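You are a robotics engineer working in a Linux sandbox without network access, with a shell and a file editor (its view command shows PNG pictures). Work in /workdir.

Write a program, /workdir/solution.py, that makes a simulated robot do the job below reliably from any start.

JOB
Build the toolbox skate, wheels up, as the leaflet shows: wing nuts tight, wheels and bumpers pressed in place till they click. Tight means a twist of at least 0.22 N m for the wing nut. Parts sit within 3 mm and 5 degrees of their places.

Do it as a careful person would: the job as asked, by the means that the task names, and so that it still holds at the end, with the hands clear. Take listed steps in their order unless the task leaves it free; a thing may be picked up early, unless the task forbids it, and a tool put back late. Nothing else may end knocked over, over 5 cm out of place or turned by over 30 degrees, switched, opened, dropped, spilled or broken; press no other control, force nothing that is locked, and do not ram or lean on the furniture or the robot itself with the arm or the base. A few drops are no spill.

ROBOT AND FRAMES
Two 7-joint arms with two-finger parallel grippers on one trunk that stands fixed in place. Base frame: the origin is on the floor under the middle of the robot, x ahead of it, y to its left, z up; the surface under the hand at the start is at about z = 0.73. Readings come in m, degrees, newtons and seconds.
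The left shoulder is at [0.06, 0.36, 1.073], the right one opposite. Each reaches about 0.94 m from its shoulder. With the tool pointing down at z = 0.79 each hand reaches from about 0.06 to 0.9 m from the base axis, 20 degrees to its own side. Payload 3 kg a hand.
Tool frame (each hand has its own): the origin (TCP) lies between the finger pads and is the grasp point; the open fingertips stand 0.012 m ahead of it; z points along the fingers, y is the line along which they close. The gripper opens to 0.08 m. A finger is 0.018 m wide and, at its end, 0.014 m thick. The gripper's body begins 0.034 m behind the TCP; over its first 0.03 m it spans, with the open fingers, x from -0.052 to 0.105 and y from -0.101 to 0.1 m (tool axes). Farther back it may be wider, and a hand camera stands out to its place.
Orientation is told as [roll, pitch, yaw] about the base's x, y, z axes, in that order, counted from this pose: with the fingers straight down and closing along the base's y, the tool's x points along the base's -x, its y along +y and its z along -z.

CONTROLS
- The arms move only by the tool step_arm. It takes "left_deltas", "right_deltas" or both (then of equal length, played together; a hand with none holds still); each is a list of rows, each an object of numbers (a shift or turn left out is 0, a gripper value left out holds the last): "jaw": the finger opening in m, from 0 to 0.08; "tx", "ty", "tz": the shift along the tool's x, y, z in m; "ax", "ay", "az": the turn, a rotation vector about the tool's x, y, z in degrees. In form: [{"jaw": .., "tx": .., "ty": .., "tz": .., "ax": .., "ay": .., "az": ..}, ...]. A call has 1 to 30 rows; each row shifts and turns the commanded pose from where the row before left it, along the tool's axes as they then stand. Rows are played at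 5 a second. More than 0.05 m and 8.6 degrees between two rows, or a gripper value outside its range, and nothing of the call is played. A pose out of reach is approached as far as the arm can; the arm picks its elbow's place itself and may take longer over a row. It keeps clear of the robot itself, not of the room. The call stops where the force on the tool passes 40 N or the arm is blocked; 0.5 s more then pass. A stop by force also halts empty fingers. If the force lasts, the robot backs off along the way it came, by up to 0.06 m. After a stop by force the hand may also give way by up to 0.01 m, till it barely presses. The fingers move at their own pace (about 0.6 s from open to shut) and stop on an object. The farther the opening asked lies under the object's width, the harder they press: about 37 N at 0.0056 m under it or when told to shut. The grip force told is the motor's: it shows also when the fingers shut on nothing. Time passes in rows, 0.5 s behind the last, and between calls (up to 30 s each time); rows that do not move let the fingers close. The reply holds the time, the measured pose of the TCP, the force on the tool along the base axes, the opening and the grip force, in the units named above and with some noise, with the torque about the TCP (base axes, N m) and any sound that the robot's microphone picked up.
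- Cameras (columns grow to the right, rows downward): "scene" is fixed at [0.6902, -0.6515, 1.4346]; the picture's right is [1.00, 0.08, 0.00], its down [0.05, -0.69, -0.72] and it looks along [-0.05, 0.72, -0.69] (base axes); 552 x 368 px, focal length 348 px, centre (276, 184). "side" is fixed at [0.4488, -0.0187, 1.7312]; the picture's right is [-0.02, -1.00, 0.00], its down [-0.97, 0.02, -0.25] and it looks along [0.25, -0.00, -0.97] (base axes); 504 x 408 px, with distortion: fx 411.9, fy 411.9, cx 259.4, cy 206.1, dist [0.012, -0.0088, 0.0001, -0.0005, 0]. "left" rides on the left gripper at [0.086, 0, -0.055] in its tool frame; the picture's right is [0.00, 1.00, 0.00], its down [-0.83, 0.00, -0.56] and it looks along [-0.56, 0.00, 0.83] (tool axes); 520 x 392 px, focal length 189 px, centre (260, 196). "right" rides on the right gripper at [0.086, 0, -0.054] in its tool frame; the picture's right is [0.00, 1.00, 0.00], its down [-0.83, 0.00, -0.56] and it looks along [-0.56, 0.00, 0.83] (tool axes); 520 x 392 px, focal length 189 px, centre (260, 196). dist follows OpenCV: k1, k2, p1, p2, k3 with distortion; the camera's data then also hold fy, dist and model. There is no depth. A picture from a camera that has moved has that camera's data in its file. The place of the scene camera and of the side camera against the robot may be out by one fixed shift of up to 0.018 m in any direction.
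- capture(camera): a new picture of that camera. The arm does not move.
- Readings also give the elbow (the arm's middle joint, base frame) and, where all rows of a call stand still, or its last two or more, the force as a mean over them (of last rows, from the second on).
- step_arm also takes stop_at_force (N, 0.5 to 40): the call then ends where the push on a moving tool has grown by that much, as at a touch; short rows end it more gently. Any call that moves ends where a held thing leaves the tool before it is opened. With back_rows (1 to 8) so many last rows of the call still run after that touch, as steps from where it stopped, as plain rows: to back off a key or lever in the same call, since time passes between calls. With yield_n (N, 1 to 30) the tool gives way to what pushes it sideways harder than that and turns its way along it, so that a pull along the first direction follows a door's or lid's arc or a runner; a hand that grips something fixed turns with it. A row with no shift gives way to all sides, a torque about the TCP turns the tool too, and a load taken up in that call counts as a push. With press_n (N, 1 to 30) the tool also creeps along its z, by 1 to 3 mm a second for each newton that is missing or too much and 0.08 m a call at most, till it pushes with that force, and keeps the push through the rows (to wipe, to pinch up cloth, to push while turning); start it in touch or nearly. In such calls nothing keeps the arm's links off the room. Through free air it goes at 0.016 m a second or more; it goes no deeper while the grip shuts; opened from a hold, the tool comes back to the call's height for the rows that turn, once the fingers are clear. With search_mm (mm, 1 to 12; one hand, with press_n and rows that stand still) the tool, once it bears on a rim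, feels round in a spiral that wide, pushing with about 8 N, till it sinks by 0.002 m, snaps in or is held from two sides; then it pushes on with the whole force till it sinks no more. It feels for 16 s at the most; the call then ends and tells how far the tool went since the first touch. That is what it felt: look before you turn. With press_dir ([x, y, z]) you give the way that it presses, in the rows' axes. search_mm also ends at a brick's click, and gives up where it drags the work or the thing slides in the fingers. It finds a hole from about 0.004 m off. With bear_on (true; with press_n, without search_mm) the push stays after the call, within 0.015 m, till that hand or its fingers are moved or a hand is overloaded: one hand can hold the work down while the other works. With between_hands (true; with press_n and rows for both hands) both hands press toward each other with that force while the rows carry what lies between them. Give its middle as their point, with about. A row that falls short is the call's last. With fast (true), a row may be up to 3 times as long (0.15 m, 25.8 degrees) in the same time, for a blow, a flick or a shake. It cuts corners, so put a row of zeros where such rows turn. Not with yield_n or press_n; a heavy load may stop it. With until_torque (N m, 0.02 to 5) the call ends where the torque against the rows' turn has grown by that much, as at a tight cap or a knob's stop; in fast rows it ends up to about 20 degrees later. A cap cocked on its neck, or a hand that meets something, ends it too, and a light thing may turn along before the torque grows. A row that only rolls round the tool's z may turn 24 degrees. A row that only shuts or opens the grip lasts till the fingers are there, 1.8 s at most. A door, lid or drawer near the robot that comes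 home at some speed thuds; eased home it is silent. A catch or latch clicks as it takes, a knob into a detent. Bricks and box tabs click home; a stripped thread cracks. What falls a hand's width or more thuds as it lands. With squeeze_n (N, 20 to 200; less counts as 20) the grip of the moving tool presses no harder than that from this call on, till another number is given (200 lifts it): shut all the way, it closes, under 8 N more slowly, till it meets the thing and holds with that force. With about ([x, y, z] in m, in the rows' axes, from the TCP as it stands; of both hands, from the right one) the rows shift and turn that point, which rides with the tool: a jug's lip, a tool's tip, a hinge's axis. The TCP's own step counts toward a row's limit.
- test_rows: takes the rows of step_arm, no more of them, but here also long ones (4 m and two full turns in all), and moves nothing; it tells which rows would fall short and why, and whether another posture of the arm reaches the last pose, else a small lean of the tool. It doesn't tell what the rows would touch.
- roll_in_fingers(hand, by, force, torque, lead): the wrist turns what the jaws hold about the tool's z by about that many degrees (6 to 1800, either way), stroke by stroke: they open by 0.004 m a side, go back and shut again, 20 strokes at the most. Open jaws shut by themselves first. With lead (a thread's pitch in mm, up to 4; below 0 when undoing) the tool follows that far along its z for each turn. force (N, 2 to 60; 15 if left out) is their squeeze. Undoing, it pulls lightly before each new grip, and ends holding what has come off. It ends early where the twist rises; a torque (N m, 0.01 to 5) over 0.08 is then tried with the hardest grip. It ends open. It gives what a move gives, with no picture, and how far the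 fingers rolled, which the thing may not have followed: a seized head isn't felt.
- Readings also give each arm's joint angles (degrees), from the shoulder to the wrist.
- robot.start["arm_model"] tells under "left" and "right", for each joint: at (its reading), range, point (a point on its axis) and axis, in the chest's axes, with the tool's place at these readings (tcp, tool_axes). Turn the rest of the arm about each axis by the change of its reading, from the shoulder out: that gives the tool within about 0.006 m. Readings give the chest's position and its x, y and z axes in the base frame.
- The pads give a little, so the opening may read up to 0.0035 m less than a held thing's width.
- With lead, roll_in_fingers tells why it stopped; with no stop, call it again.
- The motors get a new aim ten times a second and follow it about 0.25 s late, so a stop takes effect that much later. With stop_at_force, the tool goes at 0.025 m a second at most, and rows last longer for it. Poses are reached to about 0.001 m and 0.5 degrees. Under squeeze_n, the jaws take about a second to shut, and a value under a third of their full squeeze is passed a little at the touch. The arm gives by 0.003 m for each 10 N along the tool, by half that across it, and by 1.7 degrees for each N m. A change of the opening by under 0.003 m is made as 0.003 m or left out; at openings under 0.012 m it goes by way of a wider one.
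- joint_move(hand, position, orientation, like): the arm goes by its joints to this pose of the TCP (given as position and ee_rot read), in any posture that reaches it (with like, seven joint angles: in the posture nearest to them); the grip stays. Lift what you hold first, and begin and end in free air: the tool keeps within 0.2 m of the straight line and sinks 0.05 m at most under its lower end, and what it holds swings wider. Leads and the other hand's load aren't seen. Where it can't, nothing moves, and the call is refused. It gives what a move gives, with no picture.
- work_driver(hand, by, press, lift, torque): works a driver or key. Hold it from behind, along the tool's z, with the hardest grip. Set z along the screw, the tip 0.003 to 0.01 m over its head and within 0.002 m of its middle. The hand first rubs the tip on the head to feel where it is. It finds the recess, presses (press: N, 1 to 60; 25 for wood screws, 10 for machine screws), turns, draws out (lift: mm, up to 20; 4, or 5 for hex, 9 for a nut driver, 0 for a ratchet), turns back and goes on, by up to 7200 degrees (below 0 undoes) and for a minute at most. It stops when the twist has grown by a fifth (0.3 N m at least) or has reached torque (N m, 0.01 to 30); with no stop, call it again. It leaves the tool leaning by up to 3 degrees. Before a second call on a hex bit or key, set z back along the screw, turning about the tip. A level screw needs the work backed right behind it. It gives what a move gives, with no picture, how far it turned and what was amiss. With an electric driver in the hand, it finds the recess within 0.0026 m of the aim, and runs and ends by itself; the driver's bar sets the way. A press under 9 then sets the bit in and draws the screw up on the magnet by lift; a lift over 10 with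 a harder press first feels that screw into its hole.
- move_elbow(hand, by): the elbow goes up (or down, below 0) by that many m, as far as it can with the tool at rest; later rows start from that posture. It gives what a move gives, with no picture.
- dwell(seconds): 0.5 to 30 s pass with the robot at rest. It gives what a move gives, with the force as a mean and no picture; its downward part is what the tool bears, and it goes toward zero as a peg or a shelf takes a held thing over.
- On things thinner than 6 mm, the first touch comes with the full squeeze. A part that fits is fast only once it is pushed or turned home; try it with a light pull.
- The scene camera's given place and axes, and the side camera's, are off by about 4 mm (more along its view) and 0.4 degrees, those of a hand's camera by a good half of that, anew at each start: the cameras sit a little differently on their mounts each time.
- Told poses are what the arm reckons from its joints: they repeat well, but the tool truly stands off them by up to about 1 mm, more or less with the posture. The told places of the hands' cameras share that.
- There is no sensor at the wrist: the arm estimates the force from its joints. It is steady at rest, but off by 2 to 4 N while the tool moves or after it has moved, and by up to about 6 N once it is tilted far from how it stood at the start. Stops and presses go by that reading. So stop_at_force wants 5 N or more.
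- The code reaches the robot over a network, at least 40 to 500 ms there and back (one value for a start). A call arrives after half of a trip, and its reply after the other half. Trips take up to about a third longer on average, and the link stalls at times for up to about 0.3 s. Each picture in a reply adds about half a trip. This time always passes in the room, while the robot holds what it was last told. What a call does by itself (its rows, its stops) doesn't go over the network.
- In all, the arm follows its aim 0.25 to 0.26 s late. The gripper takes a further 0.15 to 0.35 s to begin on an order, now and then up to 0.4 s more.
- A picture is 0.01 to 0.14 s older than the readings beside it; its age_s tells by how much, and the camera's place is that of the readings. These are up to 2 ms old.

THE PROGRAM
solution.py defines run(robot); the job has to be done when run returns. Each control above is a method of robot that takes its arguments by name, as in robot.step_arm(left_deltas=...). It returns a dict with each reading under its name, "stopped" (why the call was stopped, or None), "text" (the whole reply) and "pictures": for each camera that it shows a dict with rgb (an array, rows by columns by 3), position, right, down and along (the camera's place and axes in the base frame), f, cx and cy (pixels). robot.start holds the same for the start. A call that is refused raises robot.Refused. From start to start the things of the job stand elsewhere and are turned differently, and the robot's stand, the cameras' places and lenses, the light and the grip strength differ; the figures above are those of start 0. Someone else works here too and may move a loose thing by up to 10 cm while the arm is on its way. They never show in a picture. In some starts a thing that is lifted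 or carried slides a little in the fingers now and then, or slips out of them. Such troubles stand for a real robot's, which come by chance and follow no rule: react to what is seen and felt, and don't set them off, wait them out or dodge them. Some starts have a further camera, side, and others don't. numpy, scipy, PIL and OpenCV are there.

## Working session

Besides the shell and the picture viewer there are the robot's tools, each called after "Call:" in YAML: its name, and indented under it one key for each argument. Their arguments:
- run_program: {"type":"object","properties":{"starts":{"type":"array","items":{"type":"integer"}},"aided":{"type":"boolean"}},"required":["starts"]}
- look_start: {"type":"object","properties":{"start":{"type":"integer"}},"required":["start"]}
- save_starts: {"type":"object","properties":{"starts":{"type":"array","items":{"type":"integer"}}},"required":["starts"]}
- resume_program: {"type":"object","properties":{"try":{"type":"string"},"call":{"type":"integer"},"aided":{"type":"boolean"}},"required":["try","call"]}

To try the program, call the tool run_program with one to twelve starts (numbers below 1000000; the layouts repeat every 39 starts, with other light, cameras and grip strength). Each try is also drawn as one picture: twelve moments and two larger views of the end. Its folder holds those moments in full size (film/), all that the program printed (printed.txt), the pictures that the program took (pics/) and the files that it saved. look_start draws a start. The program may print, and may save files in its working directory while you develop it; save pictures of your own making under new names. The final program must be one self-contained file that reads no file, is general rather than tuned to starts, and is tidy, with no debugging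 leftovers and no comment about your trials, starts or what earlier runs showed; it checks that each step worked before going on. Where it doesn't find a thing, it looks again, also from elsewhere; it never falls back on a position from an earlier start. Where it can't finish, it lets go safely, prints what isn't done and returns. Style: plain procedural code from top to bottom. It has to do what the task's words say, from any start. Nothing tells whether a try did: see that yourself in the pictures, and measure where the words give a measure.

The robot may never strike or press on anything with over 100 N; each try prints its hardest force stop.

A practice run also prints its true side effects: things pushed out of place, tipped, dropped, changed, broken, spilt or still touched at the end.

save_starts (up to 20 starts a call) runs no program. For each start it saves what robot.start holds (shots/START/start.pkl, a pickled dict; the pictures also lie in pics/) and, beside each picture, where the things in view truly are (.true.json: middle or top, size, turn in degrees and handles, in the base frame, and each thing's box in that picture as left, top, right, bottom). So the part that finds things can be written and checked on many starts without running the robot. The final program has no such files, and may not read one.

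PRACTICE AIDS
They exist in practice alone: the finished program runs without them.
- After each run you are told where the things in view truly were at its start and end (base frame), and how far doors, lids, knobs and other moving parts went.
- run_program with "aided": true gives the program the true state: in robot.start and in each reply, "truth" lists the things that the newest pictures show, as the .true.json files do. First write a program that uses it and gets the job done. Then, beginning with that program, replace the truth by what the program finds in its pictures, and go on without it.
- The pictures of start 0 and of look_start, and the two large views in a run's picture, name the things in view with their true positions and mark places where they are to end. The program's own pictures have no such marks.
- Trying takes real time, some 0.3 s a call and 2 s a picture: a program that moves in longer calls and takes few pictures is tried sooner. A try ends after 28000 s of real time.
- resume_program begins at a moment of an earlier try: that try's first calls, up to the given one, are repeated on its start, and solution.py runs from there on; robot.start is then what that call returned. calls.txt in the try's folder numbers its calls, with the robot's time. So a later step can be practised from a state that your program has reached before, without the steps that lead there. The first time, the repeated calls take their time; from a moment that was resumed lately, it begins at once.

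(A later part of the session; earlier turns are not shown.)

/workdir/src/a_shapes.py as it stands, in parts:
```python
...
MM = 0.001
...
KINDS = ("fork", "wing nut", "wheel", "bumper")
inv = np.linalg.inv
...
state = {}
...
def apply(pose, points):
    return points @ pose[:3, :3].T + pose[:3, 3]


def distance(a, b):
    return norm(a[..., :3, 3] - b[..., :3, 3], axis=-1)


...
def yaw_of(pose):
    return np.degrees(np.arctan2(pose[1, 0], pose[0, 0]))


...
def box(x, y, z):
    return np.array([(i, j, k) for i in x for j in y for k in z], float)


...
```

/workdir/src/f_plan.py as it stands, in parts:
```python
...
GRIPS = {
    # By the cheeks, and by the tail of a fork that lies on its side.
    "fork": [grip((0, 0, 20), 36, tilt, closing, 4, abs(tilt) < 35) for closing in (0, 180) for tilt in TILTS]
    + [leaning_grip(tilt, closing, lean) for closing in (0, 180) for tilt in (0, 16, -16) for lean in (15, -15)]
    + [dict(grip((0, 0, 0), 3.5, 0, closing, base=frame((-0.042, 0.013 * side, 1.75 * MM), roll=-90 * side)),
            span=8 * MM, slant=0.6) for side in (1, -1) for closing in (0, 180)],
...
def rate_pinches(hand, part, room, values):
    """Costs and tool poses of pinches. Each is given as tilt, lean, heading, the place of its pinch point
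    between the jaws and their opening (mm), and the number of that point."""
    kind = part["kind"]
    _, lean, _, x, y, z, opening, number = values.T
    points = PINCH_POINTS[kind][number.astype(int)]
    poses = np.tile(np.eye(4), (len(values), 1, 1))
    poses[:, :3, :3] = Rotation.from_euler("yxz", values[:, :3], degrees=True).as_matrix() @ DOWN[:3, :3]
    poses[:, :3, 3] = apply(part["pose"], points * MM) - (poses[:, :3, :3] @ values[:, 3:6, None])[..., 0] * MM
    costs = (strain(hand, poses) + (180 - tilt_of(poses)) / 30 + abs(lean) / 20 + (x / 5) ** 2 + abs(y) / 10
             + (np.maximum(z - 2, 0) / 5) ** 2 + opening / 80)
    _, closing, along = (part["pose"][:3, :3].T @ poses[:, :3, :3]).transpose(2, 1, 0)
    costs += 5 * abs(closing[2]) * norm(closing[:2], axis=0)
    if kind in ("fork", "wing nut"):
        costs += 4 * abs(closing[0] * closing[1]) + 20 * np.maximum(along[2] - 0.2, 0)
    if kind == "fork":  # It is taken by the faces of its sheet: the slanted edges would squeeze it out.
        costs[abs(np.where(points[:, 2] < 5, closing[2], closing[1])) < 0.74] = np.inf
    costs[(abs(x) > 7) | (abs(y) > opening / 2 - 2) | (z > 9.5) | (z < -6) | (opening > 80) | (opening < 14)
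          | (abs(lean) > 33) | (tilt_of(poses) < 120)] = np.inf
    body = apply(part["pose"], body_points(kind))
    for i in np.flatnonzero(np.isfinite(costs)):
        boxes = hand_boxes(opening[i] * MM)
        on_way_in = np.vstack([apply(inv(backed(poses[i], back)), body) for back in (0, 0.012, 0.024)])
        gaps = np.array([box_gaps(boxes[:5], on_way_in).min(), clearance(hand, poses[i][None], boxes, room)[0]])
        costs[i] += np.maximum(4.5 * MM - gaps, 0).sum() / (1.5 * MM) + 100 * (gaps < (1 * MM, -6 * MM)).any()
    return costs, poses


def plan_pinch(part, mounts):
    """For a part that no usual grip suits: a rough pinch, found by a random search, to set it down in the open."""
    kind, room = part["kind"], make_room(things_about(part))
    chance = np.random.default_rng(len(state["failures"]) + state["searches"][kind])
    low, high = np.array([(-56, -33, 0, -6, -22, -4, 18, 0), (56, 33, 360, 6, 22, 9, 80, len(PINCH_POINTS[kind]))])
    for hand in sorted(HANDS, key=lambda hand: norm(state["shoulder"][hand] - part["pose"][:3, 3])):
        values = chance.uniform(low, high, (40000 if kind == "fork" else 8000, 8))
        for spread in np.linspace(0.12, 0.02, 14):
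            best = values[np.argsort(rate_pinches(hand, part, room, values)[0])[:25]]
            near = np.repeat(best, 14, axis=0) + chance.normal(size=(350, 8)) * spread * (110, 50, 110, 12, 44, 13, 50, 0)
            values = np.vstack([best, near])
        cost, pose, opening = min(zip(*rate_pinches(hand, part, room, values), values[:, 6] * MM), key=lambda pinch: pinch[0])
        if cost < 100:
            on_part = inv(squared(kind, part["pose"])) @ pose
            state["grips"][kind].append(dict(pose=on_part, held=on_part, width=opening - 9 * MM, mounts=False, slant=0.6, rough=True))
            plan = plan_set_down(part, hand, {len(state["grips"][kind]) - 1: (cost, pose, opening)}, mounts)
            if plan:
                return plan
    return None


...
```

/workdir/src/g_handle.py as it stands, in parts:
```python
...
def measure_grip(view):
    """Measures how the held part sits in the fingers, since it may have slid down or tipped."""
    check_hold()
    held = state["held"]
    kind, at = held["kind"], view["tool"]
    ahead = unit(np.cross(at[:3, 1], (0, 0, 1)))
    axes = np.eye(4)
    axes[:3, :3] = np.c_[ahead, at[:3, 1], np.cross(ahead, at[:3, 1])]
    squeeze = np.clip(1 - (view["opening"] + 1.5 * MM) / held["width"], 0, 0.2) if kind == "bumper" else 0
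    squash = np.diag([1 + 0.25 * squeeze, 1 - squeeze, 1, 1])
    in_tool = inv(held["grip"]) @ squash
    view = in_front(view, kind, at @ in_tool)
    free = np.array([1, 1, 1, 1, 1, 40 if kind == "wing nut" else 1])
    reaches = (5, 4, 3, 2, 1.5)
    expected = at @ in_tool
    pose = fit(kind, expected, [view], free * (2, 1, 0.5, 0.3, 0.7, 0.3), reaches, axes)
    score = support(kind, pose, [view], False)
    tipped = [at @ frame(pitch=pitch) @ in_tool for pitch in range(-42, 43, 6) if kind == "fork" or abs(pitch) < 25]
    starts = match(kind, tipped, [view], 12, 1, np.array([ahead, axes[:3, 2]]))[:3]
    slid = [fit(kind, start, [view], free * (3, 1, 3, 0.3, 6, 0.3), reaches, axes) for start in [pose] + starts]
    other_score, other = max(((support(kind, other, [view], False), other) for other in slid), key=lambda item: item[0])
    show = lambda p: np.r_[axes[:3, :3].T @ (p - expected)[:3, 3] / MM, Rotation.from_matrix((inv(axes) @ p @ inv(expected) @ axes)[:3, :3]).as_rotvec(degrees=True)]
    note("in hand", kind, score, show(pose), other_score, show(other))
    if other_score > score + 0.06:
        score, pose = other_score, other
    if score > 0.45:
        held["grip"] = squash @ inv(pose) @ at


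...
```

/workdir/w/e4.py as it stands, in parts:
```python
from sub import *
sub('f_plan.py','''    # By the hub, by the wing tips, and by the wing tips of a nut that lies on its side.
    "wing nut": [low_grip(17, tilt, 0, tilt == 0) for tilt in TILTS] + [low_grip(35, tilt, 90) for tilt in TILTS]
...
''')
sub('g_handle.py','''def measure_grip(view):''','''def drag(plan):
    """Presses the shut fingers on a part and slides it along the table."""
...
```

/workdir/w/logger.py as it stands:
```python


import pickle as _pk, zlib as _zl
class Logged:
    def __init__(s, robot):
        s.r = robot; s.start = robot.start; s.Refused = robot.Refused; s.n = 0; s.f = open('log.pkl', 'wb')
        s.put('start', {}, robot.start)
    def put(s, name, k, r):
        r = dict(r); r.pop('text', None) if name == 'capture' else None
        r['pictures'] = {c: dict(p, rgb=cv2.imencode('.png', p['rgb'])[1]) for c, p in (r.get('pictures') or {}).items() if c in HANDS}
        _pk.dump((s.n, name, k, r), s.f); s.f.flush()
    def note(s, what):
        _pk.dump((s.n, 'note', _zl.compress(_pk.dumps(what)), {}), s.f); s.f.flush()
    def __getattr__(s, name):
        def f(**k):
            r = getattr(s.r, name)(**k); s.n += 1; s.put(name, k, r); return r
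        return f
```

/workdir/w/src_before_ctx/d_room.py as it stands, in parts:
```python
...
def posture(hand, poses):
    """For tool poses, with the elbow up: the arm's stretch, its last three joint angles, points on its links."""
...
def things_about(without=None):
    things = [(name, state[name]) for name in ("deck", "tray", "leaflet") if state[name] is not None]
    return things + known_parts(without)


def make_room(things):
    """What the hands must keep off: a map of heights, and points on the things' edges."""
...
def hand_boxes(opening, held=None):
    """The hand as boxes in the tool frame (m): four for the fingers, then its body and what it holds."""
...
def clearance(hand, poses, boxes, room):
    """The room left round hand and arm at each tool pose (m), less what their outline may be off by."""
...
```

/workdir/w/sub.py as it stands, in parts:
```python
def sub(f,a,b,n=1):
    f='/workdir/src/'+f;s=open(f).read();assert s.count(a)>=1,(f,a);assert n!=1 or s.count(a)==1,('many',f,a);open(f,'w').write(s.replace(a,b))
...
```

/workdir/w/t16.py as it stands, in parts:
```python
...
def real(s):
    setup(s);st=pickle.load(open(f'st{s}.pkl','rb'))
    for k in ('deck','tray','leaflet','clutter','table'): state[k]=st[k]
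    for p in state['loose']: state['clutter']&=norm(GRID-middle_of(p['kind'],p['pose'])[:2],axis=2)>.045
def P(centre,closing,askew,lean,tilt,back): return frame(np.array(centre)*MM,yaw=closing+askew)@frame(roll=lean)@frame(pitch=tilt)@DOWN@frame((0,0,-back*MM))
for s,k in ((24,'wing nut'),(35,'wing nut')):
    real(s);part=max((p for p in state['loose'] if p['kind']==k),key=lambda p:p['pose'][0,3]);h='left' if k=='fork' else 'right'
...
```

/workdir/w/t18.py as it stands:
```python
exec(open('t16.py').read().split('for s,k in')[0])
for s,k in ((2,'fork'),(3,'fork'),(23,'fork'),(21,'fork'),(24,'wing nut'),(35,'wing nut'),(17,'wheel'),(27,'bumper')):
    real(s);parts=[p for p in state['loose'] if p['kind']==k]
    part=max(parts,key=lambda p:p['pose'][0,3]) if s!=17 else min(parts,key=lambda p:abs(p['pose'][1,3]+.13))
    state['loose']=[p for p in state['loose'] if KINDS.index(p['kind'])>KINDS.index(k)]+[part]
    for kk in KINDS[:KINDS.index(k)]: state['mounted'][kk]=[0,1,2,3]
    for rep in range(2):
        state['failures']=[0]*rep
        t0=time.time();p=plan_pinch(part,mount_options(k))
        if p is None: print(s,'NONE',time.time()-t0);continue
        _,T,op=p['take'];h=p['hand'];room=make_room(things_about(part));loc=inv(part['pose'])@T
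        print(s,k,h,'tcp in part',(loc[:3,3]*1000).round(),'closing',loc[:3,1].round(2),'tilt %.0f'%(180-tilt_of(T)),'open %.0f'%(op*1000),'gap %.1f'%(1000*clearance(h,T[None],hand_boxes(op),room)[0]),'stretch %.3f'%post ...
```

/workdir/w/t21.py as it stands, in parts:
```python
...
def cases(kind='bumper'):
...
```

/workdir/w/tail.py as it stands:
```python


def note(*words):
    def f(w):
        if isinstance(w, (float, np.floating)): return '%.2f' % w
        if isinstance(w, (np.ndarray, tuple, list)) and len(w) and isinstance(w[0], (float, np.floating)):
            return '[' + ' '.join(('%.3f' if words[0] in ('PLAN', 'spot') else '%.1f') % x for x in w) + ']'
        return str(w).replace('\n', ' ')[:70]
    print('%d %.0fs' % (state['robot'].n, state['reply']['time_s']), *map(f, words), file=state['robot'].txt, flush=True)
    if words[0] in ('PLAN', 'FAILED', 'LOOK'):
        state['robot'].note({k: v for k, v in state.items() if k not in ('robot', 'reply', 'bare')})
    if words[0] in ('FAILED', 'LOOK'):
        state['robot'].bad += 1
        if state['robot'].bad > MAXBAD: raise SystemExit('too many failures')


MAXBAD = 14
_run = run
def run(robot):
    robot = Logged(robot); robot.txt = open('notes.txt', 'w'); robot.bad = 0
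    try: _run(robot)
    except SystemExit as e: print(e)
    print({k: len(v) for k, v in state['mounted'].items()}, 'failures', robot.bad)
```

```bash
cd /workdir/w; sed -i "s/(2,'fork'),(3,'fork'),(23,'fork'),(21,'fork'),/(38,'fork'),/" t18.py; time python3 t18.py; cat > t24.py <<'E'
__name__='x';exec(open('t21.py').read())
for kind in ('bumper','fork','wing nut','wheel'):
  for d,n,num,v in cases(kind):
    if not d.startswith('014') or (kind!='bumper' and d[-2:] not in ('66','62')): continue
    c=GRIPS[kind][num];state['held']=dict(hand=v['hand'],kind=kind,width=c['width'],grip=c['held'],opening=.05)
    state['loose']=[p for p in state['loose']]
    note=lambda *w: print(d,n,num,w[1],'%.2f'%w[2],w[3].round(1),'%.2f'%w[4],w[5].round(1),'<<<' if w[4]>w[2]+.06 else '')
    measure_grip(v)
E
python3 t24.py
```

```text
38 fork left tcp in part [10. 17. 34.] closing [ 0.16 -0.99  0.01] tilt 34 open 76 gap 10.8 stretch 0.694 cost 3.3 [0.473 0.111 0.73 ] 0  12s
38 fork left tcp in part [10. 17. 35.] closing [ 0.22 -0.98  0.  ] tilt 34 open 17 gap 18.2 stretch 0.691 cost 2.6 [0.473 0.111 0.73 ] 0  12s
24 wing nut right tcp in part [15. -3. 16.] closing [0.19 0.98 0.01] tilt 42 open 27 gap 5.4 stretch 0.708 cost 5.3 [ 0.41  -0.008  0.73 ] 0  8s
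24 wing nut right tcp in part [15. -2. 17.] closing [0.23 0.97 0.  ] tilt 42 open 29 gap 7.3 stretch 0.707 cost 5.2 [ 0.41  -0.008  0.73 ] 0  7s
35 wing nut right tcp in part [-4. -9. 17.] closing [-1.   -0.07  0.01] tilt 38 open 65 gap -5.9 stretch 0.707 cost 15.4 [ 0.413 -0.038  0.73 ] 18  7s
35 NONE 7.34204363822937
17 wheel right tcp in part [ 1. -0.  6.] closing [-0.3  -0.95  0.01] tilt 8 open 63 gap 4.9 stretch 0.669 cost 1.5 [0.41  0.087 0.75 ] 0  20s
17 wheel right tcp in part [ 0. -0.  5.] closing [-0.32 -0.95  0.  ] tilt 9 open 63 gap 5.3 stretch 0.667 cost 1.5 [0.41  0.087 0.75 ] 0  20s
27 bumper right tcp in part [-3.  1.  9.] closing [ 0.25 -0.97  0.  ] tilt 44 open 49 gap 4.8 stretch 0.713 cost 6.6 [ 0.46  -0.03   0.737] 0  7s
27 bumper right tcp in part [-3. -1.  9.] closing [ 0.27 -0.96  0.  ] tilt 46 open 52 gap 6.2 stretch 0.714 cost 6.6 [ 0.46  -0.03   0.737] 0  7s
014_start2 440 8 bumper 0.85 [ 0.2 -0.3  0.7  0.   0.   0. ] 0.87 [-1.1 -0.4  1.  -0.  -0.3  0. ] 
014_start2 460 1 bumper 0.80 [ 0.9  0.   0.2  0.  -0.2  0. ] 0.79 [ 0.8 -0.   0.4  0.  -0.4  0. ] 
014_start2 476 1 bumper 0.74 [ 1.5 -0.5  0.3  0.  -0.2 -0. ] 0.79 [ 4.  -0.4 -2.3 -0.  -5.2 -0. ] 
014_start2 489 1 bumper 0.80 [ 1.2 -0.5  0.3  0.  -0.2  0. ] 0.80 [ 1.  -0.5  0.5  0.  -0.2  0. ] 
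014_start5 356 1 bumper 0.81 [ 1.2 -0.   0.2  0.  -0.1  0. ] 0.79 [ 0.8 -0.1  0.7  0.  -0.1  0. ] 
014_start5 367 2 bumper 0.60 [ 0.  -0.1  0.1 -0.   0.  -0. ] 0.84 [-5.3  0.1  3.6  0.   2.3  0. ] <<<
014_start5 382 1 bumper 0.76 [ 1.9 -0.8  0.3  0.  -0.1  0. ] 0.76 [ 1.3 -0.7  0.8  0.   0.2 -0. ] 
014_start5 395 2 bumper 0.66 [ 0.7  0.3  0.2  0.  -0.2  0. ] 0.85 [-3.2 -0.7  2.5 -0.   0.6 -0. ] <<<
014_start56 384 1 bumper 0.73 [ 1.   0.7  0.2 -0.  -0.2 -0. ] 0.73 [ 3.4  0.9 -2.1 -0.  -5.4 -0. ] 
014_start56 398 1 bumper 0.72 [ 1.6  0.9  0.2 -0.  -0.2 -0. ] 0.73 [ 1.4  0.9  0.6  0.  -0.8  0. ] 
014_start56 409 1 bumper 0.74 [ 2.   0.8  0.3  0.  -0.2 -0. ] 0.76 [ 2.6  1.  -0.3 -0.  -2.4 -0. ] 
014_start56 425 0 bumper 0.64 [ 1.2 -0.4  0.2 -0.  -0.1 -0. ] 0.69 [ 1.2 -0.5 -0.2 -0.  -2.7 -0. ] 
014_start62 408 8 bumper 0.88 [-0.7 -0.4 -0.1  0.   0.1  0. ] 0.89 [-0.5 -0.4 -0.1  0.   0.2  0. ] 
014_start62 424 1 bumper 0.73 [ 0.5  0.2  0.2  0.  -0.1  0. ] 0.75 [-0.3  0.1  1.3 -0.  -0.3 -0. ] 
014_start62 457 1 bumper 0.73 [ 0.7 -0.   0.2  0.  -0.1  0. ] 0.73 [ 0.7 -0.   0.3 -0.  -0.7 -0. ] 
014_start62 471 2 bumper 0.75 [-0.3 -0.6  0.   0.   0.1  0. ] 0.76 [-0.7 -0.7  0.3  0.   0.6  0. ] 
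014_start63 352 1 bumper 0.80 [ 1.5 -0.6  0.2 -0.  -0.1 -0. ] 0.79 [ 1.8 -0.6 -0.1 -0.  -1.6 -0. ] 
014_start63 364 1 bumper 0.78 [-0.4 -0.7  0.1 -0.  -0.2  0. ] 0.79 [-0.  -0.5 -0.4 -0.  -2.4 -0. ] 
014_start63 377 1 bumper 0.77 [ 1.1 -0.3  0.2  0.  -0.1  0. ] 0.82 [ 1.2 -0.6  0.2 -0.  -2.4  0. ] 
014_start63 392 3 bumper 0.92 [ 0.5  0.7 -0.1  0.   0.2 -0. ] 0.93 [ 1.1  0.7 -0.9  0.  -0.4 -0. ] 
014_start66 420 5 bumper 0.81 [ 2.5  0.1 -0.2 -0.   0.3 -0. ] 0.89 [ 3.7  0.2 -2.7  0.  -2.9 -0. ] <<<
014_start66 454 1 bumper 0.73 [ 1.5  0.2  0.2  0.  -0.   0. ] 0.76 [ 2.9  0.3 -1.3 -0.  -2.8 -0. ] 
014_start66 468 1 bumper 0.69 [ 2.   0.2  0.2 -0.  -0.1 -0. ] 0.76 [ 3.6  0.1 -1.6  0.  -3.7  0. ] <<<
014_start66 499 1 bumper 0.81 [ 0.9  0.2 -0.1 -0.   0.2 -0. ] 0.82 [ 1.3  0.2 -0.6 -0.   0.   0. ] 
014_start66 514 1 bumper 0.76 [ 2.2 -0.2  0.3 -0.  -0.2 -0. ] 0.76 [ 2.4 -0.2  0.2 -0.  -0.6 -0. ] 
014_start74 390 1 bumper 0.77 [ 0.3 -0.8  0.1  0.  -0.1  0. ] 0.79 [ 0.7 -0.8 -0.2 -0.  -0.7  0. ] 
014_start74 404 2 bumper 0.62 [ 0.5 -0.8  0.1  0.  -0.   0. ] 0.82 [-2.1 -0.6  2.   0.   0.3  0. ] <<<
014_start74 429 1 bumper 0.77 [ 1.1 -0.8  0.1 -0.  -0.   0. ] 0.77 [ 3.7 -0.7 -2.6  0.  -5.2 -0. ] 
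014_start74 444 1 bumper 0.79 [ 0.8  0.2  0.3 -0.  -0.3  0. ] 0.78 [ 0.8  0.2  0.4 -0.  -0.6  0. ] 
014_start74 456 3 bumper 0.86 [ 0.3  0.2  0.1 -0.  -0.   0. ] 0.86 [ 0.5  0.2 -0.1 -0.  -0.2  0. ] 
014_start62 39 13 fork 0.88 [-0.1  0.1 -0.2  0.  -1.1 -0. ] 0.89 [-0.5  0.2  0.2  0.  -1.  -0. ] 
014_start62 50 13 fork 0.86 [-1.1  0.  -0.1 -0.  -0.4  0. ] 0.86 [-1.3  0.   0.1 -0.  -0.3  0. ] 
014_start62 73 0 fork 0.92 [-0.6  0.1  1.1 -0.  -0.3  0.1] 0.91 [-0.7  0.1  1.3 -0.  -0.1  0.1] 
014_start62 87 13 fork 0.88 [ 0.1 -0.6  0.1  0.  -0.1 -0. ] 0.88 [-0.  -0.6  0.2  0.  -0.  -0.1] 
014_start66 26 13 fork 0.91 [ 0.2 -0.3  0.1 -0.  -0.7 -0.2] 0.94 [-0.4 -0.3  0.7 -0.  -0.5 -0.3] 
014_start66 41 0 fork 0.89 [ 0.8  0.2  0.7 -0.  -0.4 -0.1] 0.89 [ 0.8  0.2  0.7 -0.  -0.3 -0.1] 
014_start66 54 13 fork 0.38 [ 0.5 -1.2 -0.  -0.1  0.1  0.1] 0.88 [  6.6   0.4 -10.4   0.   -0.8   0.3] <<<
014_start66 79 0 fork 0.89 [-1.2 -0.2  0.5 -0.  -0.5 -0.2] 0.90 [-1.2 -0.2  0.5 -0.  -0.5 -0.3] 
014_start62 304 9 wheel 0.89 [ 0.  -0.6 -0.1 -0.  -0.1 -0.1] 0.86 [ 0.1 -0.6 -0.1  0.  -0.5 -0.1] 
014_start62 314 22 wheel 0.73 [-0.8 -0.5  0.3  0.   0.3  0. ] 0.94 [-0.5 -0.6  0.4  0.   3.4  0.1] <<<
014_start62 328 9 wheel 0.87 [-0.5 -0.5 -0.1  0.  -0.1 -0. ] 0.88 [-0.5 -0.5 -0.3  0.  -0.3 -0. ] 
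014_start62 340 21 wheel 0.59 [-1.2 -0.1  0.2  0.   0.2  0. ] 0.85 [-1.  -0.   0.7 -0.   4.1 -0.1] <<<
014_start62 353 9 wheel 0.87 [ 0.2  0.1  0.   0.  -0.2 -0. ] 0.89 [ 0.4  0.1  0.2  0.  -0.9 -0. ] 
014_start62 363 22 wheel 0.73 [ 0.3 -0.1  0.4  0.   0.2 -0. ] 0.90 [ 0.8 -0.   0.6 -0.   4.  -0.1] <<<
014_start62 378 9 wheel 0.82 [ 0.7  0.1  0.3  0.   0.1 -0. ] 0.86 [ 0.6  0.1  1.3  0.   0.6 -0.1] 
014_start62 387 22 wheel 0.73 [ 0.1 -0.1  0.3 -0.   0.2  0. ] 0.90 [ 0.5 -0.   0.5 -0.   3.5 -0. ] <<<
014_start66 291 9 wheel 0.85 [-0.7 -0.3 -0.2 -0.  -0.1  0. ] 0.84 [-0.5 -0.3 -0.5 -0.  -0.6  0. ] 
014_start66 311 14 wheel 0.97 [ 0.2 -0.2  0.1  0.  -0.1 -0. ] 0.98 [ 0.2 -0.2  0.2  0.  -0.9 -0. ] 
014_start66 321 22 wheel 0.72 [ 0.2 -0.2  0.6  0.   0.2  0. ] 0.91 [ 0.2 -0.2  1.   0.   3.7  0. ] <<<
014_start66 336 16 wheel 0.91 [ 0.4 -0.3  0.4  0.  -0.2  0. ] 0.94 [ 0.2 -0.3  0.7 -0.  -2.8  0. ] 
014_start66 346 22 wheel 0.73 [-1.2 -0.4  0.5 -0.   0.2 -0. ] 0.90 [-1.2 -0.3  0.7 -0.   3.3 -0.1] <<<
014_start66 359 9 wheel 0.86 [-0.8  0.2 -0.3  0.  -0.2 -0. ] 0.85 [-0.7  0.2 -0.9  0.  -0.8 -0.1] 
014_start66 371 22 wheel 0.73 [-0.3 -0.3  0.2  0.  -0.4  0. ] 0.92 [-0.9 -0.2  0.4  0.  -4.6 -0.1] <<<
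014_start66 395 17 wheel 0.71 [-0.4 -0.2  0.1  0.   0.2  0. ] 0.88 [-1.  -0.3  2.   0.  -0.4  0. ] <<<
014_start66 406 22 wheel 0.66 [ 0.4  0.3  0.7  0.  -0.2 -0. ] 0.90 [-0.1  0.4  0.7  0.  -5.1 -0.1] <<<
real	1m50.325s
user	1m49.889s
sys	0m0.400s
```

```bash
cd /workdir/w; sed -n 40,50p ../runs/014_start74/notes.txt | cut -c1-140; cat > t25.py <<'E'
exec(open('t16.py').read().split('for s,k in')[0])
s,k=35,'wing nut'
real(s);part=max([p for p in state['loose'] if p['kind']==k],key=lambda p:p['pose'][0,3])
state['loose']=[p for p in state['loose'] if KINDS.index(p['kind'])>KINDS.index(k)]+[part];state['mounted']['fork']=[0,1,2,3]
room=make_room(things_about(part));hand='right';print(part['pose'][:3,3],yaw_of(part['pose']),apply(state['leaflet'],box((0,.299),(-.21,.21),[0])).round(3))
low, high = np.array([(-56, -33, 0, -6, -22, -4, 18, 0), (56, 33, 360, 6, 22, 9, 80, 3)])
for seed in range(8):
    chance=np.random.default_rng(seed);t0=time.time()
    values = chance.uniform(low, high, (30000, 8))
    for spread in np.linspace(0.15, 0.02, 20):
        best = values[np.argsort(rate_pinches(hand, part, room, values)[0])[:25]]
        near = np.repeat(best, 14, axis=0) + chance.normal(size=(350, 8)) * spread * (110, 50, 110, 12, 44, 13, 50, 0)
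        values = np.vstack([best, near])
    c,P=rate_pinches(hand, part, room, values);i=c.argmin();loc=inv(part['pose'])@P[i]
    print('%.1f'%c[i],values[i].round(),'tcp',(loc[:3,3]*1000).round(),'closing',loc[:3,1].round(2),'gap %.1f'%(1000*clearance(hand,P[i][None],hand_boxes(values[i,6]*MM),room)[0]),'%.3f'%posture(hand,P[i][None])[0][0],'%.0fs'%(time.time()-t0))
E
python3 t25.py
```

```text
74 202s unwind [-4.1 -7.8 -35.7 140.7 -6.4 45.8 -25.3]
75 204s unwound [-39.0 -6.2 -0.9 140.5 -0.2 45.8 -29.6]
76 210s elbow -26.46 [-3.7 71.9 21.7 58.3 12.6 24.0 -55.6]
77 211s elbow -26.46 [-3.7 71.9 21.7 58.3 12.6 24.0 -55.6] [-0.7 0.5 0.6]
78 211s refind wing nut 0.73 [-0.6 1.5 0.1] 1.00
81 217s grip wing nut 34.50 27.70 [-0.8 0.2 1.0]
83 228s elbow -33.02 [13.5 48.7 38.1 108.2 -15.5 40.4 -99.0]
84 229s elbow -14.82 [32.1 41.4 19.2 108.5 9.1 39.5 -114.7] [-0.9 -0.8 0.6]
86 234s set down wing nut False -0.04
92 250s spot wing nut [0.415 0.127 0.739] 0.77
92 250s PLAN wing nut right 1 0 1.58 [0.415 0.126 0.740]
[ 0.911 -0.207  0.73 ] -52.0 [[ 0.815 -0.166  0.736]
 [ 0.805  0.254  0.736]
 [ 0.966 -0.162  0.995]
 [ 0.956  0.258  0.995]]
14.6 [-35.  -1.  44.  -5.   6.   9.  62.   2.] tcp [-6. -9. 17.] closing [-0.99 -0.1  -0.01] gap -5.2 0.707 11s
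14.3 [-36.  -0.  44.  -3. -21.   8.  57.   2.] tcp [-7. -9. 18.] closing [-1.  -0.1 -0. ] gap -4.9 0.707 11s
16.2 [ 46.  -0. 220.  -3.  18.   8.  52.   2.] tcp [-5. -5. 20.] closing [ 1.    0.04 -0.01] gap -5.8 0.707 10s
14.5 [-38.  -0.  43.  -4. -18.   9.  54.   2.] tcp [ -5. -10.  18.] closing [-1.   -0.08 -0.  ] gap -4.3 0.706 10s
14.4 [-37.  -0.  43.  -4.   6.   9.  56.   3.] tcp [-7. -8. 18.] closing [-1.   -0.09 -0.01] gap -5.4 0.706 10s
14.8 [-37.   0.  42.  -5. -19.   9.  57.   1.] tcp [ -5. -11.  17.] closing [-1.   -0.08  0.01] gap -4.4 0.706 9s
115.7 [ 46.  -0. 221.  -2.  16.   5.  52.   1.] tcp [-3. -3. 18.] closing [ 1.    0.04 -0.  ] gap -7.7 0.709 9s
15.5 [ 47.   0. 219.   1.  -8.   9.  54.   2.] tcp [-5. -7. 19.] closing [1.   0.01 0.  ] gap -5.9 0.708 9s
```

```bash
cd /workdir/src; cat > /tmp/e3.py <<'E'
from sub import *
sub('f_plan.py','''    for i in np.flatnonzero(np.isfinite(costs)):
''','''    costs[np.flatnonzero(np.isfinite(costs))[2500:]] = np.inf
    for i in np.flatnonzero(np.isfinite(costs)):
''')
sub('f_plan.py','(gaps < (1 * MM, -6 * MM))','(gaps < (1 * MM, -8 * MM))')
sub('f_plan.py','(40000 if kind == "fork" else 8000, 8)','(60000, 8)')
sub('f_plan.py','np.linspace(0.12, 0.02, 14)','np.linspace(0.15, 0.02, 20)')
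sub('g_handle.py','''    free = np.array([1, 1, 1, 1, 1, 40 if kind == "wing nut" else 1])
    reaches = (5, 4, 3, 2, 1.5)
''','''    spin = 12 if kind == "wing nut" else 0.3
    depth = kind != "bumper"  # The size of squashed rubber in the picture says little of its distance.
    reaches = (5, 4, 3, 2, 1.5)
''')
sub('g_handle.py','free * (2, 1, 0.5, 0.3, 0.7, 0.3)','(2, 1, 0.5 * depth, 0.3, 0.7, spin)')
sub('g_handle.py','np.array([ahead, axes[:3, 2]])','np.array([ahead * depth, axes[:3, 2]])')
sub('g_handle.py','free * (3, 1, 3, 0.3, 6, 0.3)','(3 * depth, 1, 3, 0.3, 6, spin)')
E
PYTHONPATH=/workdir/w python3 /tmp/e3.py; cd ../w; sed -i "s/('bumper','fork','wing nut','wheel')/('bumper','wing nut')/" t24.py; python3 t24.py | awk '/<<</ || /nut/'; ./build.sh w/logger.py w/tail.py
```

```text
014_start2 440 8 bumper 0.70 [ 2.5 -0.3  0.   0.   0.4  0. ] 0.86 [-0.  -0.4  0.9 -0.  -0.5  0. ] <<<
014_start5 367 2 bumper 0.59 [ 0.1 -0.1  0.  -0.   0.  -0. ] 0.73 [-1.8 -0.1  0.4  0.   4.9 -0. ] <<<
014_start5 395 2 bumper 0.60 [ 0.3 -0.5  0.   0.   0.1  0. ] 0.72 [-0.9 -0.7  0.1  0.   3.9  0. ] <<<
014_start56 425 0 bumper 0.63 [ 1.5 -0.3  0.  -0.  -0.2 -0. ] 0.70 [ 1.5 -0.5 -0.4 -0.  -2.8 -0. ] <<<
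014_start62 424 1 bumper 0.71 [0.6 0.1 0.  0.  0.  0. ] 0.78 [ 0.6  0.   0.4  0.  -2.   0. ] <<<
014_start63 377 1 bumper 0.76 [ 1.2 -0.3  0.   0.  -0.1  0. ] 0.82 [ 1.2 -0.6  0.2  0.  -2.4  0. ] <<<
014_start66 420 5 bumper 0.77 [ 2.5  0.1 -0.  -0.   0.2 -0. ] 0.83 [ 2.5  0.2 -0.3 -0.   1.5  0. ] <<<
014_start74 404 2 bumper 0.62 [ 0.6 -0.8  0.   0.  -0.   0. ] 0.72 [ 0.  -0.7  0.8  0.  -2.2  0. ] <<<
2010 solution.py
```

Call:
run_program:
  starts: [81,80,101,105,113,116,88,82]

```text
start 81: the program ran to its end; ended at 1246 s after 440 calls; force stops 0; side effects: none; picture: runs/015_start81/film.png
truly, at the start (base frame, m): wheel fork middle [0.492, 0.036, 0.751], turned -91.0 degrees; wheel fork middle [0.581, 0.242, 0.751], turned 39.0 degrees; wheel fork middle [0.947, 0.308, 0.751], turned 167.0 degrees; wheel fork middle [0.681, 0.289, 0.751], turned 143.0 degrees; wing nut middle [0.839, -0.184, 0.739], turned 137.0 degrees; wing nut middle [0.506, -0.104, 0.739], turned -49.0 degrees; wing nut middle [0.843, -0.38, 0.739], turned -176.0 degrees; wing nut middle [0.722, -0.217, 0.739], turned 156.0 degrees; skate wheel middle [0.805, 0.25, 0.75], turned 2.0 degrees; skate wheel middle [0.857, 0.155, 0.749], turned 79.0 degrees; skate wheel middle [0.855, -0.007, 0.756], turned -1.0 degrees; skate wheel middle [0.621, -0.265, 0.75], turned -19.0 degrees; corner bumper middle [0.545, -0.042, 0.737], turned 36.0 degrees; corner bumper middle [0.776, -0.404, 0.737], turned 90.0 degrees; corner bumper middle [0.794, -0.265, 0.737], turned 18.0 degrees; corner bumper middle [0.552, -0.255, 0.737], turned -169.0 degrees
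truly, at the end (base frame, m): wheel fork middle [0.737, 0.076, 0.759], turned 0.0 degrees; wheel fork middle [0.736, -0.098, 0.759], turned -180.0 degrees; wheel fork middle [0.654, -0.097, 0.759], turned 179.0 degrees; wheel fork middle [0.655, 0.076, 0.759], turned 0.0 degrees; wing nut middle [0.737, 0.045, 0.751], turned 151.0 degrees; wing nut middle [0.736, -0.065, 0.751], turned -43.0 degrees; wing nut middle [0.654, -0.065, 0.751], turned -74.0 degrees; wing nut middle [0.655, 0.045, 0.751], turned 158.0 degrees; skate wheel middle [0.737, 0.102, 0.773], turned -1.0 degrees; skate wheel middle [0.654, -0.123, 0.773], turned 0.0 degrees; skate wheel middle [0.654, 0.102, 0.773], turned 0.0 degrees; skate wheel middle [0.737, -0.124, 0.773], turned 0.0 degrees; corner bumper middle [0.759, 0.148, 0.745], turned 91.0 degrees; corner bumper middle [0.632, -0.168, 0.745], turned 105.0 degrees; corner bumper middle [0.758, -0.168, 0.745], turned -133.0 degrees; corner bumper middle [0.633, 0.148, 0.745], turned -32.0 degrees
{'fork': 4, 'wing nut': 4, 'wheel': 4, 'bumper': 4} failures 0

start 80: the program ran to its end; ended at 1528 s after 558 calls; force stops 0; side effects: none; picture: runs/015_start80/film.png
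truly, at the start (base frame, m): wheel fork middle [0.92, 0.296, 0.751], turned 143.0 degrees; wheel fork middle [0.461, 0.327, 0.751], turned 65.0 degrees; wheel fork middle [0.781, 0.194, 0.751], turned 84.0 degrees; wheel fork middle [0.792, 0.352, 0.751], turned 29.0 degrees; wing nut middle [0.611, -0.297, 0.739], turned 164.0 degrees; wing nut middle [0.582, -0.385, 0.739], turned -9.0 degrees; wing nut middle [0.864, -0.331, 0.739], turned -30.0 degrees; wing nut middle [0.665, -0.255, 0.739], turned 71.0 degrees; skate wheel middle [0.758, -0.015, 0.749], turned 173.0 degrees; skate wheel middle [0.67, 0.251, 0.75], turned -113.0 degrees; skate wheel middle [0.79, -0.202, 0.75], turned -115.0 degrees; skate wheel middle [0.716, -0.393, 0.75], turned -162.0 degrees; corner bumper middle [0.491, -0.082, 0.737], turned -169.0 degrees; corner bumper middle [0.791, -0.408, 0.737], turned -13.0 degrees; corner bumper middle [0.761, -0.318, 0.737], turned 112.0 degrees; corner bumper middle [0.887, -0.246, 0.737], turned 99.0 degrees
truly, at the end (base frame, m): wheel fork middle [0.604, 0.075, 0.759], turned 0.0 degrees; wheel fork middle [0.602, -0.099, 0.759], turned 180.0 degrees; wheel fork middle [0.685, 0.075, 0.759], turned 0.0 degrees; wheel fork middle [0.684, -0.1, 0.759], turned 179.0 degrees; wing nut middle [0.603, -0.067, 0.751], turned -146.0 degrees; wing nut middle [0.685, 0.043, 0.751], turned -30.0 degrees; wing nut middle [0.603, 0.043, 0.751], turned -49.0 degrees; wing nut middle [0.685, -0.067, 0.751], turned 142.0 degrees; skate wheel middle [0.685, 0.101, 0.773], turned 180.0 degrees; skate wheel middle [0.604, 0.101, 0.773], turned 179.0 degrees; skate wheel middle [0.684, -0.126, 0.773], turned -180.0 degrees; skate wheel middle [0.602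, -0.125, 0.773], turned -180.0 degrees; corner bumper middle [0.708, 0.146, 0.745], turned -5.0 degrees; corner bumper middle [0.582, 0.146, 0.745], turned 45.0 degrees; corner bumper middle [0.706, -0.17, 0.745], turned 43.0 degrees; corner bumper middle [0.58, -0.17, 0.745], turned -165.0 degrees
Trying again: the wing nut did not get tight.
Trying again: the jaws missed the wing nut.
Trying again: the bumper is not where it was seen.
Trying again: the bumper did not click.
{'fork': 4, 'wing nut': 4, 'wheel': 4, 'bumper': 4} failures 4

start 101: the program ran to its end; ended at 1282 s after 488 calls; force stops 0; side effects: none; picture: runs/015_start101/film.png
truly, at the start (base frame, m): wheel fork middle [0.75, 0.369, 0.751], turned -86.0 degrees; wheel fork middle [0.68, 0.521, 0.751], turned -96.0 degrees; wheel fork middle [0.917, 0.439, 0.751], turned -129.0 degrees; wheel fork middle [0.793, 0.525, 0.751], turned 100.0 degrees; wing nut middle [0.74, -0.241, 0.739], turned 29.0 degrees; wing nut middle [0.501, -0.171, 0.739], turned 2.0 degrees; wing nut middle [0.656, -0.065, 0.739], turned 178.0 degrees; wing nut middle [0.857, -0.257, 0.739], turned 119.0 degrees; skate wheel middle [0.553, 0.236, 0.75], turned 120.0 degrees; skate wheel middle [0.807, 0.195, 0.749], turned 176.0 degrees; skate wheel middle [0.846, 0.31, 0.75], turned 40.0 degrees; skate wheel middle [0.84, -0.048, 0.75], turned 92.0 degrees; corner bumper middle [0.576, 0.038, 0.737], turned -106.0 degrees; corner bumper middle [0.531, -0.059, 0.737], turned 99.0 degrees; corner bumper middle [0.673, -0.204, 0.737], turned -60.0 degrees; corner bumper middle [0.9, -0.197, 0.737], turned -78.0 degrees
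truly, at the end (base frame, m): wheel fork middle [0.736, 0.228, 0.759], turned 0.0 degrees; wheel fork middle [0.735, 0.054, 0.759], turned 179.0 degrees; wheel fork middle [0.652, 0.054, 0.759], turned 180.0 degrees; wheel fork middle [0.654, 0.228, 0.759], turned 1.0 degrees; wing nut middle [0.735, 0.196, 0.751], turned 174.0 degrees; wing nut middle [0.735, 0.086, 0.751], turned -7.0 degrees; wing nut middle [0.653, 0.196, 0.751], turned 173.0 degrees; wing nut middle [0.653, 0.086, 0.751], turned -74.0 degrees; skate wheel middle [0.652, 0.028, 0.773], turned 0.0 degrees; skate wheel middle [0.734, 0.028, 0.773], turned 0.0 degrees; skate wheel middle [0.736, 0.254, 0.773], turned 0.0 degrees; skate wheel middle [0.653, 0.254, 0.773], turned -1.0 degrees; corner bumper middle [0.758, 0.299, 0.745], turned 30.0 degrees; corner bumper middle [0.632, 0.299, 0.745], turned 144.0 degrees; corner bumper middle [0.631, -0.017, 0.745], turned -75.0 degrees; corner bumper middle [0.757, -0.017, 0.745], turned -3.0 degrees
{'fork': 4, 'wing nut': 4, 'wheel': 4, 'bumper': 4} failures 0

start 105: the program ran to its end; ended at 1340 s after 442 calls; force stops 0; side effects: none; picture: runs/015_start105/film.png
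truly, at the start (base frame, m): wheel fork middle [0.461, 0.066, 0.751], turned -92.0 degrees; wheel fork middle [0.507, 0.214, 0.751], turned 45.0 degrees; wheel fork middle [0.725, 0.181, 0.751], turned 13.0 degrees; wheel fork middle [0.599, 0.289, 0.751], turned 172.0 degrees; wing nut middle [0.75, -0.299, 0.739], turned 172.0 degrees; wing nut middle [0.462, -0.42, 0.739], turned -72.0 degrees; wing nut middle [0.405, -0.237, 0.739], turned 29.0 degrees; wing nut middle [0.499, -0.265, 0.739], turned 165.0 degrees; skate wheel middle [0.865, 0.314, 0.75], turned 124.0 degrees; skate wheel middle [0.651, -0.323, 0.75], turned 29.0 degrees; skate wheel middle [0.496, -0.192, 0.75], turned 57.0 degrees; skate wheel middle [0.802, 0.086, 0.749], turned 91.0 degrees; corner bumper middle [0.791, -0.376, 0.737], turned -42.0 degrees; corner bumper middle [0.927, -0.357, 0.737], turned 20.0 degrees; corner bumper middle [0.62, -0.393, 0.737], turned 111.0 degrees; corner bumper middle [0.882, -0.433, 0.737], turned -145.0 degrees
truly, at the end (base frame, m): wheel fork middle [0.685, -0.148, 0.759], turned 180.0 degrees; wheel fork middle [0.605, 0.026, 0.759], turned 0.0 degrees; wheel fork middle [0.686, 0.027, 0.759], turned -1.0 degrees; wheel fork middle [0.603, -0.147, 0.759], turned -179.0 degrees; wing nut middle [0.685, -0.116, 0.751], turned 103.0 degrees; wing nut middle [0.686, -0.006, 0.751], turned -7.0 degrees; wing nut middle [0.603, -0.115, 0.751], turned 136.0 degrees; wing nut middle [0.604, -0.005, 0.751], turned 169.0 degrees; skate wheel middle [0.605, 0.052, 0.773], turned 0.0 degrees; skate wheel middle [0.687, 0.053, 0.773], turned 180.0 degrees; skate wheel middle [0.604, -0.173, 0.773], turned -179.0 degrees; skate wheel middle [0.685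, -0.174, 0.773], turned 179.0 degrees; corner bumper middle [0.709, 0.097, 0.745], turned 91.0 degrees; corner bumper middle [0.583, 0.098, 0.745], turned -163.0 degrees; corner bumper middle [0.581, -0.218, 0.745], turned -24.0 degrees; corner bumper middle [0.707, -0.219, 0.745], turned -43.0 degrees
Trying again: no free way.
{'fork': 4, 'wing nut': 4, 'wheel': 4, 'bumper': 4} failures 1

start 113: the program ran to its end; ended at 1320 s after 483 calls; force stops 1, the hardest at 40 N; side effects: none; picture: runs/015_start113/film.png
truly, at the start (base frame, m): wheel fork middle [0.46, 0.246, 0.751], turned -149.0 degrees; wheel fork middle [0.503, 0.384, 0.751], turned 54.0 degrees; wheel fork middle [0.864, 0.348, 0.751], turned 31.0 degrees; wheel fork middle [0.71, 0.35, 0.751], turned -48.0 degrees; wing nut middle [0.672, -0.165, 0.739], turned 40.0 degrees; wing nut middle [0.672, -0.349, 0.739], turned 53.0 degrees; wing nut middle [0.911, -0.207, 0.739], turned -52.0 degrees; wing nut middle [0.401, 0.022, 0.739], turned -5.0 degrees; skate wheel middle [0.656, 0.442, 0.75], turned -62.0 degrees; skate wheel middle [0.742, 0.232, 0.75], turned -94.0 degrees; skate wheel middle [0.872, -0.287, 0.75], turned -56.0 degrees; skate wheel middle [0.516, -0.252, 0.75], turned -133.0 degrees; corner bumper middle [0.484, -0.169, 0.737], turned 0.0 degrees; corner bumper middle [0.741, -0.301, 0.737], turned 56.0 degrees; corner bumper middle [0.593, -0.223, 0.737], turned 157.0 degrees; corner bumper middle [0.47, -0.363, 0.737], turned 83.0 degrees
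truly, at the end (base frame, m): wheel fork middle [0.633, -0.049, 0.759], turned 180.0 degrees; wheel fork middle [0.554, 0.127, 0.759], turned 0.0 degrees; wheel fork middle [0.552, -0.048, 0.759], turned 179.0 degrees; wheel fork middle [0.636, 0.125, 0.759], turned -1.0 degrees; wing nut middle [0.552, -0.016, 0.751], turned 40.0 degrees; wing nut middle [0.634, -0.017, 0.751], turned 91.0 degrees; wing nut middle [0.554, 0.094, 0.751], turned -33.0 degrees; wing nut middle [0.636, 0.093, 0.751], turned 127.0 degrees; skate wheel middle [0.633, -0.075, 0.773], turned -1.0 degrees; skate wheel middle [0.636, 0.151, 0.773], turned 179.0 degrees; skate wheel middle [0.554, 0.153, 0.773], turned 0.0 degrees; skate wheel middle [0.551, -0.074, 0.773], turned 179.0 degrees; corner bumper middle [0.659, 0.196, 0.745], turned 179.0 degrees; corner bumper middle [0.533, 0.198, 0.745], turned -158.0 degrees; corner bumper middle [0.654, -0.12, 0.745], turned 60.0 degrees; corner bumper middle [0.528, -0.118, 0.745], turned -11.0 degrees
{'fork': 4, 'wing nut': 4, 'wheel': 4, 'bumper': 4} failures 0

start 116: the program ran to its end; ended at 1065 s after 416 calls; force stops 1, the hardest at 40 N; side effects: none; picture: runs/015_start116/film.png
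truly, at the start (base frame, m): wheel fork middle [0.405, 0.034, 0.751], turned -60.0 degrees; wheel fork middle [0.733, 0.409, 0.751], turned 129.0 degrees; wheel fork middle [0.788, 0.211, 0.751], turned -9.0 degrees; wheel fork middle [0.921, 0.316, 0.751], turned 32.0 degrees; wing nut middle [0.754, -0.333, 0.739], turned -99.0 degrees; wing nut middle [0.486, -0.224, 0.739], turned -149.0 degrees; wing nut middle [0.518, -0.008, 0.739], turned -118.0 degrees; wing nut middle [0.406, -0.217, 0.739], turned -34.0 degrees; skate wheel middle [0.697, 0.292, 0.75], turned -89.0 degrees; skate wheel middle [0.798, 0.046, 0.76], turned -88.0 degrees; skate wheel middle [0.877, -0.356, 0.75], turned 134.0 degrees; skate wheel middle [0.84, -0.196, 0.75], turned 57.0 degrees; corner bumper middle [0.65, -0.288, 0.737], turned -24.0 degrees; corner bumper middle [0.541, -0.399, 0.737], turned -95.0 degrees; corner bumper middle [0.737, -0.237, 0.737], turned -50.0 degrees; corner bumper middle [0.751, -0.402, 0.737], turned 127.0 degrees
truly, at the end (base frame, m): wheel fork middle [0.684, -0.097, 0.759], turned 180.0 degrees; wheel fork middle [0.602, -0.097, 0.759], turned 180.0 degrees; wheel fork middle [0.602, 0.077, 0.759], turned 0.0 degrees; wheel fork middle [0.683, 0.077, 0.759], turned 0.0 degrees; wing nut middle [0.601, -0.065, 0.751], turned -50.0 degrees; wing nut middle [0.683, -0.065, 0.751], turned -32.0 degrees; wing nut middle [0.601, 0.045, 0.751], turned -42.0 degrees; wing nut middle [0.683, 0.045, 0.751], turned -8.0 degrees; skate wheel middle [0.684, -0.123, 0.773], turned 0.0 degrees; skate wheel middle [0.684, 0.103, 0.774], turned 179.0 degrees; skate wheel middle [0.602, 0.103, 0.773], turned 0.0 degrees; skate wheel middle [0.602,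 -0.123, 0.773], turned -1.0 degrees; corner bumper middle [0.579, -0.168, 0.745], turned -51.0 degrees; corner bumper middle [0.705, 0.148, 0.745], turned 133.0 degrees; corner bumper middle [0.705, -0.168, 0.745], turned -126.0 degrees; corner bumper middle [0.579, 0.148, 0.745], turned -43.0 degrees
Trying again: the wing nut did not get tight.
Trying again: the wing nut is not where it was seen.
{'fork': 4, 'wing nut': 4, 'wheel': 4, 'bumper': 4} failures 2

start 88: the program ran to its end; ended at 1365 s after 474 calls; force stops 2, the hardest at 40 N; side effects: none; picture: runs/015_start88/film.png
truly, at the start (base frame, m): wheel fork middle [0.555, 0.196, 0.751], turned -146.0 degrees; wheel fork middle [0.704, 0.332, 0.751], turned -79.0 degrees; wheel fork middle [0.659, 0.178, 0.751], turned -89.0 degrees; wheel fork middle [0.728, 0.27, 0.751], turned 92.0 degrees; wing nut middle [0.612, -0.382, 0.739], turned 164.0 degrees; wing nut middle [0.905, -0.37, 0.739], turned -80.0 degrees; wing nut middle [0.712, -0.292, 0.739], turned -144.0 degrees; wing nut middle [0.814, -0.321, 0.739], turned 174.0 degrees; skate wheel middle [0.795, 0.195, 0.75], turned -165.0 degrees; skate wheel middle [0.745, -0.043, 0.76], turned -82.0 degrees; skate wheel middle [0.776, 0.102, 0.75], turned -45.0 degrees; skate wheel middle [0.708, -0.444, 0.75], turned 100.0 degrees; corner bumper middle [0.598, -0.274, 0.737], turned 13.0 degrees; corner bumper middle [0.408, -0.362, 0.737], turned 30.0 degrees; corner bumper middle [0.49, -0.309, 0.737], turned 151.0 degrees; corner bumper middle [0.399, -0.093, 0.737], turned -146.0 degrees
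truly, at the end (base frame, m): wheel fork middle [0.635, -0.148, 0.759], turned 180.0 degrees; wheel fork middle [0.554, -0.148, 0.759], turned 180.0 degrees; wheel fork middle [0.636, 0.026, 0.759], turned -1.0 degrees; wheel fork middle [0.554, 0.027, 0.759], turned -1.0 degrees; wing nut middle [0.636, -0.006, 0.751], turned 124.0 degrees; wing nut middle [0.635, -0.116, 0.751], turned -60.0 degrees; wing nut middle [0.554, -0.006, 0.751], turned -98.0 degrees; skate wheel middle [0.555, 0.053, 0.773], turned 0.0 degrees; skate wheel middle [0.636, 0.052, 0.773], turned 180.0 degrees; skate wheel middle [0.553, -0.174, 0.773], turned -180.0 degrees; skate wheel middle [0.635, -0.174, 0.773], turned 0.0 degrees; corner bumper middle [0.657, -0.219, 0.745], turned -136.0 degrees; corner bumper middle [0.533, 0.098, 0.745], turned 120.0 degrees; corner bumper middle [0.659, 0.097, 0.745], turned 136.0 degrees; corner bumper middle [0.531, -0.218, 0.745], turned -143.0 degrees; pin link middle [0.54, -0.55, 0.753], turned -88.0 degrees
Trying again: the wing nut has slid too far in the fingers.
Trying again: the wing nut did not get tight.
{'fork': 4, 'wing nut': 4, 'wheel': 4, 'bumper': 4} failures 2

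start 82: the program ran to its end; ended at 1318 s after 474 calls; force stops 0; side effects: none; picture: runs/015_start82/film.png
truly, at the start (base frame, m): wheel fork middle [0.846, 0.377, 0.751], turned 163.0 degrees; wheel fork middle [0.495, 0.275, 0.751], turned -9.0 degrees; wheel fork middle [0.816, 0.211, 0.751], turned 94.0 degrees; wheel fork middle [0.723, 0.324, 0.751], turned 79.0 degrees; wing nut middle [0.614, -0.264, 0.739], turned 98.0 degrees; wing nut middle [0.438, -0.15, 0.739], turned -123.0 degrees; wing nut middle [0.831, -0.379, 0.739], turned -158.0 degrees; wing nut middle [0.668, -0.262, 0.739], turned -171.0 degrees; skate wheel middle [0.497, 0.159, 0.75], turned 46.0 degrees; skate wheel middle [0.842, 0.054, 0.76], turned -91.0 degrees; skate wheel middle [0.841, -0.016, 0.76], turned -91.0 degrees; skate wheel middle [0.755, -0.251, 0.75], turned -23.0 degrees; corner bumper middle [0.589, -0.358, 0.737], turned 133.0 degrees; corner bumper middle [0.662, -0.421, 0.737], turned -63.0 degrees; corner bumper middle [0.449, -0.225, 0.737], turned 174.0 degrees; corner bumper middle [0.554, -0.242, 0.737], turned 101.0 degrees
truly, at the end (base frame, m): wheel fork middle [0.605, -0.097, 0.759], turned -180.0 degrees; wheel fork middle [0.687, -0.097, 0.759], turned 180.0 degrees; wheel fork middle [0.687, 0.078, 0.759], turned 0.0 degrees; wheel fork middle [0.605, 0.078, 0.759], turned 0.0 degrees; wing nut middle [0.605, -0.065, 0.751], turned 167.0 degrees; wing nut middle [0.605, 0.045, 0.751], turned -26.0 degrees; wing nut middle [0.687, 0.045, 0.751], turned -35.0 degrees; wing nut middle [0.687, -0.065, 0.751], turned 135.0 degrees; skate wheel middle [0.605, 0.104, 0.773], turned 180.0 degrees; skate wheel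 middle [0.688, 0.104, 0.773], turned 179.0 degrees; skate wheel middle [0.687, -0.123, 0.773], turned 179.0 degrees; skate wheel middle [0.605, -0.123, 0.773], turned 0.0 degrees; corner bumper middle [0.709, -0.168, 0.745], turned 55.0 degrees; corner bumper middle [0.583, 0.148, 0.745], turned -5.0 degrees; corner bumper middle [0.709, 0.148, 0.745], turned -7.0 degrees; corner bumper middle [0.583, -0.168, 0.745], turned 133.0 degrees
Trying again: the wing nut did not get tight.
Trying again: the wing nut has slid too far in the fingers.
{'fork': 4, 'wing nut': 4, 'wheel': 4, 'bumper': 4} failures 2
```

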